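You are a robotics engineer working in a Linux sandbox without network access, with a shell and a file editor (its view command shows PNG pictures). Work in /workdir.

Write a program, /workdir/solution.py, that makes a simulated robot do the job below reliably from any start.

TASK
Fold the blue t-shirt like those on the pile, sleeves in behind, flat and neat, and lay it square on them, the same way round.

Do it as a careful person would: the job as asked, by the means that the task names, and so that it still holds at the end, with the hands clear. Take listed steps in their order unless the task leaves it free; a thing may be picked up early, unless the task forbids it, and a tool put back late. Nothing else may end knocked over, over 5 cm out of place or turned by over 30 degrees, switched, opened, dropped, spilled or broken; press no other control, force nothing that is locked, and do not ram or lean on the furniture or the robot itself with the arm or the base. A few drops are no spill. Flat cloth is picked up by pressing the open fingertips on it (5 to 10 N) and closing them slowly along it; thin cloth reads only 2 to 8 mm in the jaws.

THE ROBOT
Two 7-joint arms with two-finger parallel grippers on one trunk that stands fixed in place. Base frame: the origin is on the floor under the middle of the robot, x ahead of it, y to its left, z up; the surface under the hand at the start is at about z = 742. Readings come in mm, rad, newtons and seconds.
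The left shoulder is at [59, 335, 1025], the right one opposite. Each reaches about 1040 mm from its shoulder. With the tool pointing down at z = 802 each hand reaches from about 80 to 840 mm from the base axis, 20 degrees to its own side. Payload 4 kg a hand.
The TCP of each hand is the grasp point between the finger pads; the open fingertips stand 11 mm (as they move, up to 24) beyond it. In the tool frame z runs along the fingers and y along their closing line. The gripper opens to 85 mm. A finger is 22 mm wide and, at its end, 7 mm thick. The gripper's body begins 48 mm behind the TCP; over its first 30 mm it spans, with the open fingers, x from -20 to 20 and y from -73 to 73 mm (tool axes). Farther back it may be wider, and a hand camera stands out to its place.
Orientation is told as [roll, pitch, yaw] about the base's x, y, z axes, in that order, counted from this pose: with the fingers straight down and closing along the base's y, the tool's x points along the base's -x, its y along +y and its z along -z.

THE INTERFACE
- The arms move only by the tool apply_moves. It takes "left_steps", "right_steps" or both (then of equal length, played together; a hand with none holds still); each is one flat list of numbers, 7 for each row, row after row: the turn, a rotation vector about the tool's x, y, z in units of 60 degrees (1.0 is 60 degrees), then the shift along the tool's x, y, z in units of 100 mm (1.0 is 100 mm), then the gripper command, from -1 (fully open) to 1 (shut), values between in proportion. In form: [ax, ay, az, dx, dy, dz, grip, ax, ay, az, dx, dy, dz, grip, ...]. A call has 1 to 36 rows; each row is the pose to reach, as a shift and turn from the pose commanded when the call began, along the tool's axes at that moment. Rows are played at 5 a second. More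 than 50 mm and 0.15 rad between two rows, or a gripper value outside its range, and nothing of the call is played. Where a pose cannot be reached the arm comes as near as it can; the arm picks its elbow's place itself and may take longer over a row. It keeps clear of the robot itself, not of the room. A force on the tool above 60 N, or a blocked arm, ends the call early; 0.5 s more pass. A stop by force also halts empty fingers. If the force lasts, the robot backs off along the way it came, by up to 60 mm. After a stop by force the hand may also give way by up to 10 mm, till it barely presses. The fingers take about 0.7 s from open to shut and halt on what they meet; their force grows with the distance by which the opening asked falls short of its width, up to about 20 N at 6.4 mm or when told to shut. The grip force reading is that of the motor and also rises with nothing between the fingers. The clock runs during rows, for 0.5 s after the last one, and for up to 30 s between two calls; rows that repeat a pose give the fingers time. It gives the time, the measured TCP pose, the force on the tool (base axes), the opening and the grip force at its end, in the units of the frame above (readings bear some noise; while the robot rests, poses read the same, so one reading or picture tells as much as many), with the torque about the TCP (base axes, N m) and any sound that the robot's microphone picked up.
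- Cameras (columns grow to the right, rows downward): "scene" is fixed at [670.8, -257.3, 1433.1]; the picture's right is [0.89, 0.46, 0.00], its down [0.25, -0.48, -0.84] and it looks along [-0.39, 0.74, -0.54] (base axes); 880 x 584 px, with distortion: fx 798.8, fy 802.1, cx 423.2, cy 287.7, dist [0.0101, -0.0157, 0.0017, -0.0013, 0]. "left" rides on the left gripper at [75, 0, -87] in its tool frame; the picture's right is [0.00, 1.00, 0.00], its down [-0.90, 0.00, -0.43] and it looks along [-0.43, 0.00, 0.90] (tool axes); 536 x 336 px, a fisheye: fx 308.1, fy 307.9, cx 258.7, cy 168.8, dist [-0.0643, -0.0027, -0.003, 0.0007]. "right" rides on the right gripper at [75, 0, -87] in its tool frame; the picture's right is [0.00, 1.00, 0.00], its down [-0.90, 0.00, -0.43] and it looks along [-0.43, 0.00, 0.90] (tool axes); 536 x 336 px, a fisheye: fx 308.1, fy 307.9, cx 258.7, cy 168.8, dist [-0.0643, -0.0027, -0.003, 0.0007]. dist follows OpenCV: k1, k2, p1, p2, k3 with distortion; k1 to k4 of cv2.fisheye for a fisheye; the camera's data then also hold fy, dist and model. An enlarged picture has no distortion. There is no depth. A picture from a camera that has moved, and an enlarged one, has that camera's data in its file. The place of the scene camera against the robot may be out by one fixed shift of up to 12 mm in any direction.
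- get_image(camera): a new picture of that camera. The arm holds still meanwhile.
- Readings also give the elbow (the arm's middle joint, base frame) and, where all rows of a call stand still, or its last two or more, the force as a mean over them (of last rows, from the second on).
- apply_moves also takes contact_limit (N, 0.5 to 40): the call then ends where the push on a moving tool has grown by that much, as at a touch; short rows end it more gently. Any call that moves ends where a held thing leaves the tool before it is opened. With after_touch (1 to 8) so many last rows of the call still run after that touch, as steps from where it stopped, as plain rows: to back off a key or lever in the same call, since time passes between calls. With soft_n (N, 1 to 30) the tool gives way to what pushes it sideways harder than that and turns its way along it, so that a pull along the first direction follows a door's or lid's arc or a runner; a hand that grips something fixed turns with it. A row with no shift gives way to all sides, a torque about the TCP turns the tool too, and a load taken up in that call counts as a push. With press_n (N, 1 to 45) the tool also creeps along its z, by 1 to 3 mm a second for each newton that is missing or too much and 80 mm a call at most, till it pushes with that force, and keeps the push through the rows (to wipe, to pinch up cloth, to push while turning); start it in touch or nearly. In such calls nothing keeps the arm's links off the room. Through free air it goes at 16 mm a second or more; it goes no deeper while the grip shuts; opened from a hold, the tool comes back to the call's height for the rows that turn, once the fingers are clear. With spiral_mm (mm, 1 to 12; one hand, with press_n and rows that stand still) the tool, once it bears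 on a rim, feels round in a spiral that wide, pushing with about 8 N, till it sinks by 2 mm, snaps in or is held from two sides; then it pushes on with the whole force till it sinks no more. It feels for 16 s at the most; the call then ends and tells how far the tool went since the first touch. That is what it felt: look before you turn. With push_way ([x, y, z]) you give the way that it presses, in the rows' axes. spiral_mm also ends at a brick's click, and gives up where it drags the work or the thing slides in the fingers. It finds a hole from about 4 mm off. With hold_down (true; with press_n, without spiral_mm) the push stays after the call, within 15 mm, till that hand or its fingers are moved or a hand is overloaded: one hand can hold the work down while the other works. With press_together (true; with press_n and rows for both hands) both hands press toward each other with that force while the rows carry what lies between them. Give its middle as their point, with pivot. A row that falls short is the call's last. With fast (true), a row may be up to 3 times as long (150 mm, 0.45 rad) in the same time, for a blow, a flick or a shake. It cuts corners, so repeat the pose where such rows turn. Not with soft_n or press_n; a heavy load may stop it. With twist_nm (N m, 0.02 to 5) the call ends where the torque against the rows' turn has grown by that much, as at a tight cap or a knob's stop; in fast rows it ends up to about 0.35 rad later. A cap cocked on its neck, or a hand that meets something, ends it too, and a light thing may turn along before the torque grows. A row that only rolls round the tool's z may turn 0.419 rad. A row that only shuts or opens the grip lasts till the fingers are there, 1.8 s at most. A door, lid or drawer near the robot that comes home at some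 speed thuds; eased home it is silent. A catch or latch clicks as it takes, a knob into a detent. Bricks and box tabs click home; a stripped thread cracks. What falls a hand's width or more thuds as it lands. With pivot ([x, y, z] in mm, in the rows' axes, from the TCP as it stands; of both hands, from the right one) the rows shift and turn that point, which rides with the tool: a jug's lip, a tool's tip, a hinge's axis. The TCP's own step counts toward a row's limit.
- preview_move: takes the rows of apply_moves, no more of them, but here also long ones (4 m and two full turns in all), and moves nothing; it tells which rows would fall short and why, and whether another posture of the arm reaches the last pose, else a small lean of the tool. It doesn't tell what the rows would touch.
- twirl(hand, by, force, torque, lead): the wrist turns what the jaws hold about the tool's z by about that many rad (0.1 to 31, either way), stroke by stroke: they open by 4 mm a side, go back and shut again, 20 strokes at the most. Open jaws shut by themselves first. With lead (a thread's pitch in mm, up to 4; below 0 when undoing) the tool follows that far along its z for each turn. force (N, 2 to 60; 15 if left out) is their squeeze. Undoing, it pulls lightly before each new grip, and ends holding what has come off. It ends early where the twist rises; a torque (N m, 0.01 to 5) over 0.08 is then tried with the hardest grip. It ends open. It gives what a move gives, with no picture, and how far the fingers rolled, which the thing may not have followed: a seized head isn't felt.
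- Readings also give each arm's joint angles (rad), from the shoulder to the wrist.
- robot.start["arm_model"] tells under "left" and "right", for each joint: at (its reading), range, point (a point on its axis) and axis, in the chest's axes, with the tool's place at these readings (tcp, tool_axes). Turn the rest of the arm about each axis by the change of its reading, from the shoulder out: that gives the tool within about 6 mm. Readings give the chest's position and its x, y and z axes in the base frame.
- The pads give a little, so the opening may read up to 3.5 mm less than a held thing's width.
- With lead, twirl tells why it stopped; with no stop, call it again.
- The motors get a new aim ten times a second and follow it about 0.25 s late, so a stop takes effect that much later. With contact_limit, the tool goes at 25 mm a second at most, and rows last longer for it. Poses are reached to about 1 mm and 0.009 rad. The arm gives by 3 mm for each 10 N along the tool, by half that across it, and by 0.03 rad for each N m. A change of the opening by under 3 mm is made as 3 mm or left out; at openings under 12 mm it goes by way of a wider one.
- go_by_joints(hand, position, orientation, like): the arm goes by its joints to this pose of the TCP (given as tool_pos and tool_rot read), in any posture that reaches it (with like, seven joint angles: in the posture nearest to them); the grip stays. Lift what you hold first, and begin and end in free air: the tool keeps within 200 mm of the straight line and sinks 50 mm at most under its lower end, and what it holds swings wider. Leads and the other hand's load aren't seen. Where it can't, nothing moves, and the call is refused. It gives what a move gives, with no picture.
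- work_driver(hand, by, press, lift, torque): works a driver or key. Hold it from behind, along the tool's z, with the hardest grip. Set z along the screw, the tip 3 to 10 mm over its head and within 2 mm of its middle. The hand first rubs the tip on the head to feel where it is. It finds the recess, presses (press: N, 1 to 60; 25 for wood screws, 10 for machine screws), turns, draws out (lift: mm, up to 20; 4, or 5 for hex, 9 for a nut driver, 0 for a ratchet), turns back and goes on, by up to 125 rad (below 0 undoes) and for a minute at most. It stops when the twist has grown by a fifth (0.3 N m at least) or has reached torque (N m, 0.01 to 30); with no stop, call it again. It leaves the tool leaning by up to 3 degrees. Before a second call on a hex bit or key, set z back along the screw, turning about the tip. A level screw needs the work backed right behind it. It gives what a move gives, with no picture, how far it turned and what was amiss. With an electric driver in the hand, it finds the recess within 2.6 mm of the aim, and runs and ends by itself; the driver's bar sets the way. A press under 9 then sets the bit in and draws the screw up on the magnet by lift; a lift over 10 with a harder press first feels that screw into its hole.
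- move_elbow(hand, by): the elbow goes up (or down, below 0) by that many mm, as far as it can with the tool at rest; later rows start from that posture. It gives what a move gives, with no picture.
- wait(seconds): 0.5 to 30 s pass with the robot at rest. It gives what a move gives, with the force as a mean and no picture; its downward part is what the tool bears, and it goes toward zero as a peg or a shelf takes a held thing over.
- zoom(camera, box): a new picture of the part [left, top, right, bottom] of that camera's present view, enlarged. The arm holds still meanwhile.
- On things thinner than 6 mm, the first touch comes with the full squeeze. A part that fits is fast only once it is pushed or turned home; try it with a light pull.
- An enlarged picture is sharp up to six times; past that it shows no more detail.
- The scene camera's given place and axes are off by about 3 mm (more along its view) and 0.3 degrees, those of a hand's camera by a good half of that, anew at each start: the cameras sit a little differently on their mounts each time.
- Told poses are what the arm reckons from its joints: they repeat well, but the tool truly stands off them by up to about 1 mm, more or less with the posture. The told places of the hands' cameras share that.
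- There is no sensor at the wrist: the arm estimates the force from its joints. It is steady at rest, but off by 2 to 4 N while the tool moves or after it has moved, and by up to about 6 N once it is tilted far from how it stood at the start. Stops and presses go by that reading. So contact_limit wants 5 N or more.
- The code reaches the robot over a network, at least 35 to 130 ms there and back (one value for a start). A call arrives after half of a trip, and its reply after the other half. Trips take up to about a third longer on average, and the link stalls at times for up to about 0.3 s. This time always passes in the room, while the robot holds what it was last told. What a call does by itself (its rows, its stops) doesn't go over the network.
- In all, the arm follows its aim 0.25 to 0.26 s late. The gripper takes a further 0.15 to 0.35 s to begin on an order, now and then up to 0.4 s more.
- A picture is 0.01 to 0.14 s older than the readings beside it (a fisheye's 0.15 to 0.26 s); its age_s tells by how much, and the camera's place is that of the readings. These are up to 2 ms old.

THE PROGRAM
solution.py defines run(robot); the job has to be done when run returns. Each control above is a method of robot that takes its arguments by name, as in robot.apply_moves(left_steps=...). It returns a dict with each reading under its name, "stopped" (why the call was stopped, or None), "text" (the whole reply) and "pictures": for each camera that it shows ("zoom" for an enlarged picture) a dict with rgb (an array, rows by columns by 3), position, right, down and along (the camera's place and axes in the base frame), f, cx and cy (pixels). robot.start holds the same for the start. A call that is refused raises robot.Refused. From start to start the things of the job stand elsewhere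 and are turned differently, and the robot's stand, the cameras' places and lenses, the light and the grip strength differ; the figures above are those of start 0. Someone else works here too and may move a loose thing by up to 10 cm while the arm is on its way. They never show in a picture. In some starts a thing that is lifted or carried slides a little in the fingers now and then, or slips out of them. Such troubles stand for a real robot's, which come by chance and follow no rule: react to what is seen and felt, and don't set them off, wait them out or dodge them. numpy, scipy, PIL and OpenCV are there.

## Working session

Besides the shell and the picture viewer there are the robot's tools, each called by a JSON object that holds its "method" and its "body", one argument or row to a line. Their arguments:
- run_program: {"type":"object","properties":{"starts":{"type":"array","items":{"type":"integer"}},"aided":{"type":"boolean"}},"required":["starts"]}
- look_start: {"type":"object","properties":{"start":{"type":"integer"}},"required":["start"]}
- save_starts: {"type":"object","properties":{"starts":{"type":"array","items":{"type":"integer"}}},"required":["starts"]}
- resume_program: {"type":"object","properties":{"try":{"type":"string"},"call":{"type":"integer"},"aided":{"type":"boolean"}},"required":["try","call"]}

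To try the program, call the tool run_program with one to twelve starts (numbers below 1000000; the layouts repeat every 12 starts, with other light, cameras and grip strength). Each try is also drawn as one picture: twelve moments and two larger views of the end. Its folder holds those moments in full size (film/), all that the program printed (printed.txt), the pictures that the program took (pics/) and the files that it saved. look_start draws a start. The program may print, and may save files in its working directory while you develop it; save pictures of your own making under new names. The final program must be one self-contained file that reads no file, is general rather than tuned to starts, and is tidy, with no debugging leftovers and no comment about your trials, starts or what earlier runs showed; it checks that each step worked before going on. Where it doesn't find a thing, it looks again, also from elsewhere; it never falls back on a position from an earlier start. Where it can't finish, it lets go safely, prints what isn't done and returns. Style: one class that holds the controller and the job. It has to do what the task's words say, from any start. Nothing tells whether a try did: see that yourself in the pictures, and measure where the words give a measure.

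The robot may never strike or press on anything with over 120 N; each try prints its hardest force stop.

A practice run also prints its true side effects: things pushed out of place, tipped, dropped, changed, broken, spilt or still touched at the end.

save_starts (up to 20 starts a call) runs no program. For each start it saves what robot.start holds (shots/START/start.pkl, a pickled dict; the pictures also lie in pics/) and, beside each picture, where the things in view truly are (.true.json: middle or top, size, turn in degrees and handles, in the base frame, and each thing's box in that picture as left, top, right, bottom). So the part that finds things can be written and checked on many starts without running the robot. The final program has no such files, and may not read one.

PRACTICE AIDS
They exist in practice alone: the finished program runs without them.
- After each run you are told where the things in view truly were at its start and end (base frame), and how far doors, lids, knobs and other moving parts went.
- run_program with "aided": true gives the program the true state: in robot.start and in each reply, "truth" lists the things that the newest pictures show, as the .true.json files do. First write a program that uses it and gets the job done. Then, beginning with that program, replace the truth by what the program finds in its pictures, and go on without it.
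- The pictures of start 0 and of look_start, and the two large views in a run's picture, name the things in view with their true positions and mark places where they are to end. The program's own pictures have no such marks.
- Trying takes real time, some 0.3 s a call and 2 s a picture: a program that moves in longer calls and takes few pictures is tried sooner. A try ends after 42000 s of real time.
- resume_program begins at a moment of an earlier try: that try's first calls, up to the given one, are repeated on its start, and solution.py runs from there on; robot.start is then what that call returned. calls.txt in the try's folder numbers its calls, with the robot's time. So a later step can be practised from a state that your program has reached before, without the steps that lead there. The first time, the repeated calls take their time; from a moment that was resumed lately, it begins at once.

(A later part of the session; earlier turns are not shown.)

```bash
cd /workdir; ls; wc -l dev/*.py; sed -n 1,330p dev/core.py
```

```text
dev
loc
ls_true.py
mk
mont.py
pics
runs
shots
sim
solution.py
start0
v
    97 dev/base.py
    26 dev/cam.py
   168 dev/cloth.py
   905 dev/core.py
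   674 dev/core_v1.py
   905 dev/core_v2.py
    15 dev/e1.py
    64 dev/e2.py
   117 dev/e3.py
     7 dev/ed.py
    15 dev/fine.py
    65 dev/hooks.py
   121 dev/jit.py
    11 dev/k1.py
    28 dev/kin.py
    54 dev/lab.py
     5 dev/lg.py
    39 dev/mock.py
   970 dev/prog.py
     4 dev/real.py
    92 dev/rig.py
    13 dev/sheet.py
   220 dev/sim.py
   334 dev/sol_e3.py
     8 dev/strip.py
    18 dev/t1.py
    24 dev/tc.py
    16 dev/tops.py
    10 dev/tt.py
    15 dev/tv.py
    16 dev/tv2.py
    20 dev/x1.py
    11 dev/x2.py
    16 dev/x3.py
  5103 total
"""Spreads the loose t-shirt, folds it like those on the pile and lays it on them.

Lengths are in mm and angles in degrees, in the base frame. A hand's pose is the vector
[x, y, z of the fingertips, heading of its camera side, lean towards x, lean towards y, gap].
"""
import cv2
import numpy as np
from scipy.ndimage import binary_fill_holes, map_coordinates
from scipy.optimize import minimize
from scipy.spatial.distance import cdist
from scipy.spatial.transform import Rotation

TABLE = 742.0
HANDS = ("left", "right")
SIDE = {"left": 1, "right": -1}
OTHER = {"left": "right", "right": "left"}
DOWN = np.diag([-1.0, 1.0, -1.0])
UPPER_ARM, FOREARM, HAND = 421.0, 314.0, 334.0
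OPEN = 85.0
LANE = 820.0
INSET = 55.0  # how far inside its long edges the folded strip is pinched
CORNERS = np.array([(1, 1), (1, -1), (-1, -1), (-1, 1)])

# The top view of the table: the place of its first cell and the size of a cell.
ORIGIN, CELL = np.array([100.0, -1400.0]), 2.5
GRID = ORIGIN + CELL * np.stack(np.mgrid[:440, :1120], -1)

# Half the outline of the spread shirt: from the hem towards the collar, and to one side.
HEM, ARMPIT, CUFF, SLEEVE, SHOULDER, COLLAR = np.array(
    [(0, 230), (372, 230), (385, 290), (536, 357), (595, 230), (640, 80)], float)
HALF = np.array([HEM, ARMPIT, CUFF, SLEEVE, SHOULDER, COLLAR, (620, 0)])
EMBLEM = np.array([450.0, 0.0])
OUTLINE = np.vstack([HALF, HALF[-2::-1] * [1, -1]])


def unit(v):
    return np.asarray(v, float) / (np.linalg.norm(v) + 1e-9)


def way(angle):
    return np.array([np.cos(np.radians(angle)), np.sin(np.radians(angle))])


def bearing(v):
    return np.degrees(np.arctan2(v[1], v[0]))


def wrap(angle, period=360):
    return (angle + period / 2) % period - period / 2


def axes(angle):
    """Rows: the direction `angle` and the one to its left."""
    return np.array([way(angle), way(angle + 90)])


def pose(xy=None, z=None, heading=None, lean=None, gap=None):
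    """A pose in which whatever is left out stays as it was."""
    xy, lean = ((None, None) if v is None else v for v in (xy, lean))
    return np.array([*xy, z, heading, *lean, gap], float)


def finger_length(gap):
    """How far the fingertips stand beyond the TCP."""
    return np.sqrt(57.15 ** 2 - (gap / 2 - 5) ** 2) - 32.4


def fingers_for(lean):
    """The direction of the fingers at one or more leans."""
    size = np.radians(np.linalg.norm(lean, axis=-1, keepdims=True))
    return np.concatenate([np.radians(lean) * np.sinc(size / np.pi), -np.cos(size)], -1)


def disc(radius):
    size = 2 * round(radius / CELL) + 1
    return cv2.getStructuringElement(cv2.MORPH_ELLIPSE, (size, size))


def grown(mask, radius):
    change = cv2.dilate if radius > 0 else cv2.erode
    return change(mask.astype(np.uint8), disc(abs(radius))) > 0


def blobs(mask, least=2500):
    """The connected parts of a top view that cover `least` square mm, largest first."""
    count, labels, stats, _ = cv2.connectedComponentsWithStats(mask.astype(np.uint8))
    order = sorted(range(1, count), key=lambda i: -stats[i, cv2.CC_STAT_AREA])
    return [labels == i for i in order if stats[i, cv2.CC_STAT_AREA] * CELL ** 2 > least]


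def area(mask):
    return mask.sum() * CELL ** 2


def rim(mask):
    found, _ = cv2.findContours(mask.astype(np.uint8), cv2.RETR_EXTERNAL, cv2.CHAIN_APPROX_NONE)
    return ORIGIN + CELL * max(found, key=len)[:, 0, ::-1]


def drawn(polygon):
    cells = np.round((polygon - ORIGIN) / CELL)[:, ::-1].astype(np.int32)
    return cv2.fillPoly(np.zeros(GRID.shape[:2], np.uint8), [cells], 1) > 0


def box(centre, angle, size):
    return drawn(centre + CORNERS * size / 2 @ axes(angle))


def depth_in(mask):
    """A function that tells how far points lie inside a shape; outside it is negative."""
    inside, outside = (cv2.distanceTransform(m.astype(np.uint8), cv2.DIST_L2, 5) for m in (mask, ~mask))
    field = CELL * (inside - outside)
    return lambda points: map_coordinates(field, ((points - ORIGIN) / CELL).T, order=1, mode="nearest")


def descend(cost, start, step, rounds):
    simplex = np.vstack([start, start + np.diag(step)])
    return minimize(cost, start, method="Nelder-Mead",
                    options={"initial_simplex": simplex, "maxiter": rounds, "xatol": 0.2, "fatol": 1e-3})


def rectangle(mask, about):
    """Centre, angle (within 45 degrees of `about`) and size of the rectangle round a shape."""
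    points = rim(mask)
    angle = about + wrap(cv2.minAreaRect(points.astype(np.float32))[2] - about, 90)
    local = points @ axes(angle).T
    return (local.min(0) + local.max(0)) / 2 @ axes(angle), angle, np.ptp(local, axis=0)


def corner(mask, point):
    """Where to pinch the corner of a shape at `point`, and the bearing of its inside."""
    points = GRID[mask]
    inward = unit(points[np.linalg.norm(points - point, axis=1) < 45].mean(0) - point)
    return point + 13 * inward, bearing(inward)


def top_view(picture, z):
    """A fisheye picture as seen from above at height z, and which cells of that it shows."""
    rgb = picture["rgb"]
    rays = np.dstack([GRID, np.full(GRID.shape[:2], z)]) - picture["position"]
    x, y, depth = (rays.astype(np.float32) @ np.float32(picture[k]) for k in ("right", "down", "along"))
    radius = np.hypot(x, y) + 1e-6
    angle = np.arctan2(radius, depth)
    scale = angle * np.polyval(np.float32([*picture["dist"][::-1], 1]), angle ** 2) / radius
    column = np.float32(np.where(angle < 1.2, picture["cx"] + picture["f"] * x * scale, -9))
    row = np.float32(picture["cy"] + picture["fy"] * y * scale)
    fingers = (rgb.max(2) < 70) & ~is_blue(rgb)
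    fingers[:int(0.58 * len(rgb))] = False
    fingers = cv2.morphologyEx(fingers.astype(np.uint8), cv2.MORPH_OPEN, np.ones((5, 5)))
    fingers = cv2.morphologyEx(fingers, cv2.MORPH_CLOSE, np.ones((11, 11)))
    clear = 255 - 255 * cv2.dilate(fingers, np.ones((9, 9)))
    return (cv2.remap(rgb, column, row, cv2.INTER_LINEAR).astype(np.float32),
            cv2.remap(clear, column, row, cv2.INTER_LINEAR) == 255)


def is_blue(rgb):
    red, _, blue = np.moveaxis(np.float32(rgb), -1, 0)
    return blue - red > 0.06 * (blue + red) + 4


def print_in(rgb, seen):
    """The yellow and the pale cells of a top view, judged against the table and the cloth in it."""
    red, green, blue = np.moveaxis(rgb, -1, 0)
    cloth = seen & is_blue(rgb)
    bright = seen & ~cloth & (green > 90) & (green > 0.7 * red)
    if not cloth.any() or not bright.any():
        return cloth & False, cloth & False
    yellow = bright & (blue < 0.8 * np.median(blue[bright] / green[bright]) * green)
    return yellow, seen & ~yellow & (red > 1.4 * np.median(red[cloth]) + 30)


def read_print(ring, pale):
    """The middle of the ring and, from the line of text below it, the bearing of the collar; or None."""
    found = blobs(ring, 2300)
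    if not found:
        return None
    centre = GRID[found[0]].mean(0)
    text = GRID[pale] - centre
    text = text[np.abs(np.linalg.norm(text, axis=1) - 85) < 40]
    for _ in range(2):
        if len(text) * CELL ** 2 < 1200:
            return None
        along, across = np.linalg.svd(text - text.mean(0), full_matrices=False)[2]
        text = text[np.abs(text @ across - np.median(text @ across)) < 22]
    if np.ptp(text @ along) < 140:
        return None
    return centre, bearing(-across * np.sign(text.mean(0) @ across))


class Trouble(Exception):
    """A step did not work out; the job goes on from a fresh look."""


class Folder:
    def __init__(self, robot):
        self.robot = robot
        self.reading = robot.start
        chest = np.array(robot.start["chest position"])
        self.shoulder = {h: chest + [60, 330 * SIDE[h], 0] for h in HANDS}
        self.pose, self.frame = {}, {}
        self.table = np.ones(GRID.shape[:2], bool)
        self.near = 200.0
        self.middle = 0.0
        self.chance = np.random.default_rng(0)
        self.size, self.top = np.array([350.0, 275.0]), TABLE + 35

    # ------------------------------------------------------------------ moving

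    def arm_line(self, hand, point, fingers):
        """Elbow and wrist of an arm with its fingertips at `point`, and whether it can stand so."""
        wrist = point - HAND * fingers - self.shoulder[hand]
        span, level = np.linalg.norm(wrist, axis=-1), np.hypot(wrist[..., 0], wrist[..., 1])
        bend = (span ** 2 + FOREARM ** 2 - UPPER_ARM ** 2) / (2 * span * FOREARM)
        rise = np.arctan2(wrist[..., 2], level) - np.arccos(np.clip(bend, -1, 1))
        forearm = np.stack([*(wrist[..., :2].T * np.cos(rise) / level), np.sin(rise)], -1)
        good = (span > 290) & (span < 712) & (level > 150) & (np.sum(forearm * fingers, axis=-1) > -0.28)
        wrist = wrist + self.shoulder[hand]
        return wrist - FOREARM * forearm, wrist, good

    def lean_to_reach(self, hand, point, lean, towards, most=100):
        """The nearest lean to `lean`, changed in the direction `towards`, that reaches the point."""
        leans = lean + np.array(sorted(np.arange(-45.0, most), key=abs))[:, None] * towards
        good = self.arm_line(hand, point, fingers_for(leans))[2]
        return leans[np.argmax(good)] if good.any() else None

    def arm_points(self, hand, p):
        """Points along the middle of an arm, from its post to its hand and camera."""
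        fingers = fingers_for(p[4:6])
        elbow, wrist, _ = self.arm_line(hand, p[:3], fingers)
        camera = p[:3] - 110 * fingers + [*(60 * way(p[3])), 0]
        joints = [self.shoulder[hand] - [0, 0, 280], self.shoulder[hand], elbow, wrist, p[:3] - 90 * fingers, camera]
        return np.vstack([np.linspace(a, b, 7) for a, b in zip(joints, joints[1:])])

    def outward(self, hand, xy):
        return unit(xy[:2] - self.shoulder[hand][:2])

    def tool_frame(self, hand, p):
        lean = self.lean_to_reach(hand, p[:3], p[4:6], self.outward(hand, p))
        if lean is None:
            raise Trouble(f"the {hand} hand cannot reach {np.round(p[:3])}")
        turn = (Rotation.from_rotvec([lean[1], -lean[0], 0], degrees=True)
                * Rotation.from_euler("z", p[3] + 180, degrees=True)).as_matrix() @ DOWN
        return p[:3] - finger_length(p[6]) * turn[:, 2], turn

    def take_pose_from_reading(self, hand, gap):
        tcp = np.array(self.reading[hand + "_tool_pos"])
        turn = Rotation.from_euler("xyz", self.reading[hand + "_tool_rot"]).as_matrix() @ DOWN
        lean = unit(turn[:2, 2]) * np.degrees(np.arccos(np.clip(-turn[2, 2], -1, 1)))
        upright = Rotation.from_rotvec([-lean[1], lean[0], 0], degrees=True).as_matrix() @ turn
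        out = bearing(self.outward(hand, tcp))
        heading = out + wrap(bearing(upright[:, 0]) - out)
        self.frame[hand] = tcp, turn
        self.pose[hand] = np.array([*(tcp + finger_length(gap) * turn[:, 2]), heading, *lean, gap])

    def rows_for(self, start, end, speed, least):
        """Tool frames and gaps, at even times, along the straight way between poses."""
        def at(share):
            poses = {h: start[h] + share * (end[h] - start[h]) for h in start}
            return {h: (*self.tool_frame(h, p), p[6]) for h, p in poses.items()}

        shares = np.linspace(0, 1, 13)
        samples = [at(share) for share in shares]
        effort = np.cumsum([0] + [
            max(max(np.linalg.norm(a[h][0] - b[h][0]) / speed,
                    Rotation.from_matrix(a[h][1].T @ b[h][1]).magnitude() / 1.1, 1e-3) for h in a)
            for a, b in zip(samples, samples[1:])])
        count = max(least, int(np.ceil(5 * effort[-1] - 0.1)))
        return [at(s) for s in np.interp(np.arange(1, count + 1) / count * effort[-1], effort, shares)]

    def move(self, *legs, speed=400.0, **options):
        """Plays legs, each {hand: pose} with an optional "speed" and least number of "rows".

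        Returns whether all of it was played.
        """
        now = {h: self.pose[h] for h in HANDS if any(h in leg for leg in legs)}
        rows = []
        for leg in legs:
            goal = {h: np.where(np.isnan(leg.get(h, pose())), p, leg.get(h, p)) for h, p in now.items()}
            rows += self.rows_for(now, goal, leg.get("speed", speed), leg.get("rows", 1))
            now = goal
        if all(np.allclose(now[h], self.pose[h]) for h in now) and len(rows) == 1:
            return True
        for first in range(0, len(rows), 36):
            steps = dict(options)
            for hand in now:
                tcps, turns, gaps = map(np.array, zip(*(row[hand] for row in rows[first:first + 36])))
                tcp, turn = self.frame[hand]
                turned = Rotation.from_matrix([np.eye(3), *(turn.T @ turns)])
                if (np.linalg.norm(np.diff([tcp, *tcps], axis=0), axis=1).max() > 49
                        or (turned[:-1].inv() * turned[1:]).magnitude().max() > 0.145):
                    steps["fast"] = True
                steps[hand + "_steps"] = np.c_[turned[1:].as_rotvec(degrees=True) / 60, (tcps - tcp) @ turn / 100,
                                               np.clip(1 - 2 * gaps / OPEN, -1, 1)].ravel().tolist()
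                self.frame[hand] = tcps[-1], turns[-1]
            self.reading = self.robot.apply_moves(**steps)
            if self.reading["stopped"] or any("reach" in key for key in self.reading):
                for hand in now:
                    self.take_pose_from_reading(hand, rows[first][hand][2])
                return False
        self.pose.update(now)
        return True

    def carry(self, hands, *legs, **options):
        """A move in which these hands must keep hold of the cloth."""
        if not self.move(*legs, **options):
            raise Trouble("a move with the shirt in hand was cut short")
        if not all(self.holds(h) for h in hands):
            raise Trouble("the shirt slipped out of the fingers")

    def holds(self, hand):
        return self.reading[hand + "_width"] > 0.7

    def lookout(self, y, depth=330.0):
        """A pose whose camera sees, clear of the fingers, the table around `depth` behind its near edge."""
        x = self.near + depth
        stand = np.clip(x - 60, 325, 520)
        return pose((stand, y), 1290, 0, (12.5 + bearing((680, x - stand - 35)), 0), OPEN)

    def lookouts(self, shift=0.0):
        """A leg to poses from which the two hands between them see the table's whole depth."""
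        y = self.middle + shift
        return {"left": self.lookout(y + 190, 205), "right": self.lookout(y - 190, 560)}

    def out_of_the_way(self, hand, y):
        """A leg that takes a hand, if it is free, to its own side of the place y."""
        idle = self.pose[hand][6] > 10 and SIDE[hand] * (self.pose[hand][1] - y) < 380
        return {hand: self.lookout(y + SIDE[hand] * 420)} if idle else {}

    def take_up_posture(self, hand):
        """Goes by the joints to the lookout, with the elbow up and the wrist in mid range."""
```

```bash
cd /workdir; sed -n 330,640p dev/core.py
```

```text
        """Goes by the joints to the lookout, with the elbow up and the wrist in mid range."""
        tcp, turn = self.tool_frame(hand, self.lookouts()[hand])
        self.reading = self.robot.go_by_joints(
            hand=hand, position=tcp.tolist(), like=[0.25, 0.2, 0.0, 0.9, 0.0, 1.7, 0.0],
            orientation=Rotation.from_matrix(turn @ DOWN).as_euler("xyz").tolist())
        self.take_pose_from_reading(hand, self.reading[hand + "_width"])

    def touching_poses(self, hand, xy, heading, z, give, turn):
        """Poses with both fingertips level at height z, closing across `heading`, each with its awkwardness."""
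        out, sizes, found = bearing(self.outward(hand, xy)), np.arange(-48.0, 49, 4), []
        for skew in np.linspace(-give, give, 7) if give else (0,):
            for own in out + wrap(heading + skew + np.array([0, 180]) - out):
                twist = max(abs(own - out), abs(own + turn))
                if twist < 163:
                    good = self.arm_line(hand, np.array([*xy, z + 15]), fingers_for(sizes[:, None] * way(own)))[2]
                    found += sorted(((abs(size) + 25 * (skew / max(give, 1)) ** 2 + 0.3 * max(twist - 90, 0),
                                      pose(xy, z + 11 * np.sin(np.radians(abs(size))), own, size * way(own)))
                                     for size in sizes[good]), key=lambda f: f[0])[:7]
        return sorted(found, key=lambda f: f[0])[:70]

    def touching(self, places, z=TABLE, give=70, turn=0.0):
        """The easiest poses in which hands touch their places, each (xy, heading), clear of each other.

        The headings may be off by `give`; `turn` is what the hands will turn by later. None if there are none.
        """
        choices = [self.touching_poses(h, *p, z, give, turn) for h, p in places.items()]
        if not all(choices):
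            return None
        if len(places) == 1:
            return {h: choices[0][0][1] for h in places}
        first, second = (np.array([self.arm_points(h, p) for _, p in c]) for h, c in zip(places, choices))
        gaps = cdist(np.vstack(first), np.vstack(second)).reshape(*first.shape[:2], *second.shape[:2]).min(axis=(1, 3))
        cost = np.add.outer(*([c for c, _ in choice] for choice in choices)) + np.maximum(175 - gaps, 0)
        best = np.unravel_index(np.argmin(cost), cost.shape)
        return {h: c[i][1] for h, c, i in zip(places, choices, best)} if gaps[best] > 115 else None

    def pinch(self, places, gap=40.0, over=70.0):
        """Presses the open fingertips on the cloth at these poses and shuts them along it."""
        if places is None:
            raise Trouble("the cloth is out of reach")
        low = {h: p[2] - 0.5 for h, p in places.items()}
        above = {h: pose(p[:2], p[2] + over, p[3], p[4:6], gap) for h, p in places.items()}
        for hand, p in places.items():
            above = {**self.out_of_the_way(OTHER[hand], p[1]), **above}
        if not self.move(above, {**{h: pose(z=z + 9) for h, z in low.items()}, "speed": 250},
                         {**{h: pose(z=z) for h, z in low.items()}, "rows": 2}):
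            raise Trouble("the fingers did not get down to the cloth")
        for _ in range(8):
            push = {h: self.reading[h + "_wrist_force"][2] for h in places}
            wrong = {h: f for h, f in push.items() if not 4 < f < 15}
            if not wrong:
                break
            self.move({h: pose(z=self.pose[h][2] + np.clip(0.35 * (f - 8), -3, 8)) for h, f in wrong.items()})
        self.move({h: pose(gap=gap / 2) for h in places}, {h: pose(gap=0) for h in places},
                  {**{h: pose(z=self.pose[h][2] + 10) for h in places}, "rows": 2})
        if not all(self.holds(h) for h in places):
            raise Trouble("a pinch came up empty")

    def let_go(self, hands, away=(0, 0)):
        """Opens the fingers, brushes by `away` over the pinched ridge and goes to the lookouts."""
        self.move({h: pose(gap=26) for h in hands},
                  {**{h: pose(self.pose[h][:2] + away, self.pose[h][2] + 2) for h in hands}, "speed": 100},
                  {h: pose(z=max(self.pose[h][2], TABLE + 150)) for h in hands},
                  self.lookouts())

    def recover(self):
        """Puts down whatever is held, well on the table, and brings the arms back to their usual posture."""
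        for hand in HANDS:
            self.take_pose_from_reading(hand, self.pose[hand][6])
        holding = [h for h in HANDS if self.pose[h][6] < 10 and self.holds(h)]
        self.move({h: pose(z=max(self.pose[h][2], TABLE + 400), gap=None if h in holding else OPEN) for h in HANDS})
        if holding:
            shift = self.middle - np.mean([self.pose[h][1] for h in holding])
            self.move({**self.out_of_the_way(OTHER[holding[0]], self.middle),
                       **{h: pose((self.near + 300, self.pose[h][1] + shift), lean=(0, 0)) for h in holding}},
                      {h: pose(z=TABLE + 100) for h in holding}, {h: pose(gap=OPEN) for h in holding},
                      {h: pose(z=TABLE + 400) for h in holding})
        self.stand_back()

    def stand_back(self, shift=0.0):
        """Goes to the lookouts, and unwinds an arm that has got twisted."""
        arrived = self.move(self.lookouts(shift))
        for hand in HANDS:
            if not arrived or (np.abs(self.reading[hand + "_joint angles"])[[0, 2, 4]] > (2.0, 1.3, 1.6)).any():
                self.take_up_posture(hand)

    # ------------------------------------------------------------------ seeing

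    def pictures(self, hands=HANDS):
        """Pictures from the hands' cameras, once the arms have come to rest."""
        self.reading = self.robot.wait(seconds=0.5)
        return [self.robot.get_image(camera=h)["pictures"][h] for h in hands]

    def cloth_in(self, pictures, z=TABLE + 3):
        """The cells that every picture which shows them shows as cloth, and the yellow and pale ones of them."""
        views = [top_view(p, z) for p in pictures]
        ring, pale = np.any([print_in(*view) for view in views], axis=0)
        cloth = np.any([seen for _, seen in views], axis=0) & self.table
        for rgb, seen in views:
            cloth &= is_blue(rgb) | ~seen
        cloth = grown(grown(cloth, -3), 3)
        ring = grown(grown(ring & grown(cloth, 30), -4), 4)
        cloth = binary_fill_holes(grown(grown(cloth | ring, 8), -8))
        return cloth, ring, pale & grown(cloth, -12)

    def find_table(self, pictures):
        """The table is the large plain surface ahead, beyond the last step in shade; its sides run along x and y."""
        views = [top_view(p, TABLE) for p in pictures]
        ahead = box((550, 0), 0, (350, 400))
        plain = np.zeros_like(ahead)
        for rgb, seen in views:
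            tint = rgb / (rgb.sum(2, keepdims=True) + 1)
            sample = ahead & seen & ~is_blue(rgb)
            plain |= (seen & (np.abs(tint - np.median(tint[sample], axis=0)).sum(2) < 0.07)
                      & (rgb.sum(2) > 0.5 * np.median(rgb[sample].sum(1))))
        top = blobs(grown(grown(plain, -15), 15))[0]
        rows, columns = (np.flatnonzero(n > 0.3 * n.max()) for n in (top.sum(1), top[120:].sum(0)))
        shades = np.hstack([np.where(seen & ~is_blue(rgb), np.log(rgb.sum(2) + 30), np.nan)[:150, columns] for rgb, seen in views])
        step = np.abs(shades[6:] - shades[:-6])
        rims = np.flatnonzero((step > 0.08).sum(1) > 0.6 * np.isfinite(step).sum(1) + 10) - 2
        (self.near, self.right), (self.far, self.left) = GRID[max(rows[0], 30, *rims), columns[0]], GRID[rows[-1], columns[-1]]
        self.table = np.zeros_like(top)
        self.table[:rows[-1], columns[0] - 4:columns[-1] + 5] = True

    def fit_pile(self, cloth, starts, free_size=False, tolerance=7):
        """Lays the pile's rectangle on the edges of the cloth, passing over whatever lies against it."""
        depth, along = depth_in(cloth), np.linspace(-0.4, 0.4, 12)[:, None]
        edges = np.vstack([along * [1, 0] + [0, 0.5], along * [1, 0] - [0, 0.5], along * [0, 1] - [0.5, 0],
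                           [(0.5, 0.26), (0.5, -0.26)] * 3])

        def cost(p):
            d = depth(p[:2] + edges * (p[3:] if free_size else self.size) @ axes(p[2]))
            return np.mean(np.where(d < 0, -d, np.minimum(d, 12)))

        rough = min((descend(cost, np.r_[s, self.size][:3 + 2 * free_size], [20, 20, 6, 8, 8][:3 + 2 * free_size], 60)
                     for s in starts), key=lambda r: r.fun)
        best = descend(cost, rough.x, np.full(len(rough.x), 4.0), 200)
        if best.fun > tolerance:
            raise Trouble("the pile is not in view")
        self.pile, self.pile_angle = best.x[:2], best.x[2]
        if free_size:
            self.size = best.x[3:]

    def find_pile(self, pictures):
        """The pile is the rectangle of cloth with the print near its middle."""
        cloth, ring, _ = self.cloth_in(pictures, self.top)
        centres = [GRID[b].mean(0) for b in blobs(grown(ring, 10), 2000)]
        if not centres:
            raise Trouble("the pile is not in view")
        self.fit_pile(cloth, [(*c, a) for c in centres for a in (-30, 0, 30)], tolerance=11)

    def over_pile(self, shift=0.0):
        """A picture from straight above the pile."""
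        hand = "left" if self.pile[1] > 0 else "right"
        x, y = np.clip(self.pile[0] + 20, 470, 600), self.pile[1] + shift
        self.move({hand: pose((x, y), 1310, 0, (21 + (self.pile[0] + 20 - x) / 12, 0), OPEN),
                   **self.out_of_the_way(OTHER[hand], y)})
        return self.pictures([hand])[0]

    def measure_pile(self):
        """Height, size and place of the pile, from two views of it."""
        pictures = [self.over_pile(shift) for shift in (-90, 90)]
        self.find_pile(pictures)
        inside = box(self.pile, self.pile_angle, self.size - 50)

        def mismatch(z):
            (a, seen_a), (b, seen_b) = (top_view(p, z) for p in pictures)
            return np.abs(a - b)[inside & seen_a & seen_b].mean()

        rough = min(TABLE + np.arange(10, 100, 10), key=mismatch)
        self.top = min(rough + np.arange(-6, 7, 3), key=mismatch)
        self.fit_pile(self.cloth_in(pictures, self.top)[0], [(*self.pile, self.pile_angle)], free_size=True)

    def locate_pile(self):
        """Brings the pile's place up to date, and searches for it if it has gone from there."""
        cloth = self.cloth_in([self.over_pile()], self.top)[0]
        shifts = [(0, 0), *(70 * way(a) for a in range(0, 360, 60))]
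        try:
            self.fit_pile(cloth, [(*(self.pile + s), self.pile_angle) for s in shifts], tolerance=9)
        except Trouble:
            self.survey()

    def survey(self):
        """Finds the table and the pile, looking from further places until it has them."""
        pictures = []
        for leg in (self.lookouts(-self.middle), {h: self.lookout(600 * SIDE[h]) for h in HANDS},
                    {"left": self.lookout(200, 560), "right": self.lookout(-200, 205)}):
            self.move(leg)
            pictures += self.pictures()
            self.find_table(pictures)
            try:
                self.find_pile(pictures)
                return self.measure_pile()
            except Trouble:
                continue
        raise Trouble("the pile is nowhere to be seen")

    def pile_shadow(self, pictures):
        """The cells of the table that the pile covers or hides."""
        corners = self.pile + CORNERS * (self.size + 24) / 2 @ axes(self.pile_angle)
        behind = [p["position"][:2] + (corners - p["position"][:2]) * (p["position"][2] - TABLE) / (p["position"][2] - self.top)
                  for p in pictures]
        return drawn(cv2.convexHull(np.float32(np.vstack([corners, *behind])))[:, 0])

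    def see_shirt(self, hands=HANDS):
        """The loose shirt's shape on the table, whether any of its ring shows, and its print if all of that does."""
        pictures = self.pictures(hands)
        cloth, ring, pale = self.cloth_in(pictures)
        found = blobs(cloth & ~self.pile_shadow(pictures))
        if not found:
            raise Trouble("the shirt is not in view")
        return found[0], area(ring & found[0]) > 800, read_print(ring & found[0], pale & found[0])

    def find_shirt(self):
        """Like see_shirt, but from the lookouts, and from further places if it is not in view there."""
        for shift in (0, 300, -300):
            self.stand_back(np.clip(self.middle + shift, -400, 400) - self.middle)
            try:
                return self.see_shirt()
            except Trouble:
                continue
        raise Trouble("the shirt is nowhere to be seen")

    def fit_outline(self, shape, emblem):
        """Lays the shirt's outline on a shape: middle of the hem, bearing of the collar, share covered."""
        points, waist, spot = rim(shape)[::4], np.array([340.0, 0.0]), np.array([650.0, 0.0])
        depth = depth_in(drawn(OUTLINE - waist + spot))
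        centre = points.mean(0)

        def cost(p):
            d = depth((points - p[:2]) @ axes(p[2]).T + spot)
            astray = 0 if emblem is None else np.linalg.norm((emblem[0] - p[:2]) @ axes(p[2]).T + waist - EMBLEM)
            return np.mean(np.log1p((d / 12) ** 2) + np.maximum(-d - 10, 0) / 12) + astray / 100

        step = [25, 25, 5]
        angles = range(0, 360, 20) if emblem is None else emblem[1] + np.arange(-30, 31, 15)
        rough = sorted((descend(cost, np.array([*centre, a]), step, 25) for a in angles), key=lambda r: r.fun)
        best = min((descend(cost, r.x, step, 100) for r in rough[:4]), key=lambda r: r.fun).x
        hem, angle = best[:2] - waist[0] * way(best[2]), wrap(best[2])
        placed = drawn(hem + OUTLINE @ axes(angle))
        return hem, angle, (placed & shape).sum() / (placed | shape).sum()

    # ------------------------------------------------------------------ making room

    def within_reach(self, pile, angle):
        """Whether both hands get to where they hold the shirt when its collar comes down on the pile."""
        holds = pile + np.array([(self.size[0] / 2, SIDE[h] * (self.size[1] / 2 - INSET)) for h in HANDS]) @ axes(angle)
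        return all(np.linalg.norm([*xy, self.top + self.size[0]] - self.shoulder[h]) < 945 for h, xy in zip(HANDS, holds))

    def half_width(self, angle):
        return np.abs(axes(angle)[:, 1]) @ self.size / 2

    def plan_room(self, shape):
        """Chooses where the pile stands meanwhile, and where beside it the shirt is folded."""
        self.side = 1 if GRID[shape][:, 1].mean() > self.pile[1] else -1
        edge = self.left if self.side > 0 else -self.right
        self.home = self.pile, self.pile_angle
        plans = []
        for pile, angle in [self.home] + [(np.array([x, y]), 0.0) for x in (self.pile[0], max(self.near + 170, 440))
                                          for y in np.arange(self.right + 130, self.left - 129, 10)]:
            middle = max(self.side * pile[1] + self.half_width(angle) + 345, min(40, edge - 340))
            if self.within_reach(pile, angle):
                shift = np.abs(pile - self.pile)
                cramped = 4 * max(middle - 240, 0) + 10 * max(middle + 340 - edge, 0)
                plans.append((shift.sum() + 150 * np.count_nonzero(shift) + cramped, middle, pile, angle))
        if not plans:
            raise Trouble("there is no room to spread the shirt")
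        _, middle, *self.station = min(plans, key=lambda p: p[0])
        self.middle = self.side * middle

    def push_pile(self, goal, angle, close=15.0):
        """Slides the pile to a place by pushing its sides with the open fingers."""
        for _ in range(6):
            missing = (goal - self.pile) @ axes(angle).T
            if np.abs(missing).max() < close and abs(self.pile_angle - angle) < close:
                return
            k = int(np.argmax(np.abs(missing)))
            along = axes(angle)[k] * np.sign(missing[k])
            skew = np.radians(abs(self.pile_angle - angle))
            start = self.pile - along * (self.size[k] / 2 / np.cos(skew) + 46 * np.tan(skew) + 35)
            end = self.pile + along * (abs(missing[k]) - self.size[k] / 2 - 10)
            hand = "left" if start[1] + end[1] > 0 else "right"
            touch = self.touching({hand: (start, bearing(along))}, give=0)
            if touch is None:
                raise Trouble("the pile is out of reach")
            heading, lean = touch[hand][3], touch[hand][4:6]
            self.move({**self.out_of_the_way(OTHER[hand], SIDE[hand] * min(SIDE[hand] * start[1], SIDE[hand] * end[1])),
                       hand: pose(start, self.top + 140, heading, lean if lean.any() else 12 * along, OPEN)},
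                      {hand: pose(z=self.top + 15)})
            if self.move({hand: pose(z=TABLE + 10)}, contact_limit=10):
                self.move({hand: pose(end), "speed": 120}, {hand: pose(end - 25 * along), "speed": 120})
                self.pile, self.pile_angle = self.pile + along * abs(missing[k]), angle
            self.move({hand: pose(z=self.top + 150)})
            self.locate_pile()
        raise Trouble("the pile does not slide into place")

    # ------------------------------------------------------------------ spreading

    def lane(self, hand):
        """From which y to which a hand can trail the shirt towards its own side."""
        edge = self.pile[1] + self.side * self.half_width(self.pile_angle)
        low, high = sorted(SIDE[hand] * np.array([edge, self.left if self.side > 0 else self.right]))
        start = max(low + 50, -230)
        return SIDE[hand] * start, SIDE[hand] * min(start + LANE, high - 40)

    def trail(self, hand):
        """Hangs the shirt from one hand and trails it out on the table; returns the corner at its far end."""
        side, other, x = SIDE[hand], OTHER[hand], 520 + (self.near - 180) / 2
        start, end = self.lane(hand)
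        down = [{hand: pose((x, start + share * (end - start)), TABLE + 820 - 690 * share), "speed": speed}
                for share, speed in ((0.05, 130), (0.2, 270), (1, 400))]
```

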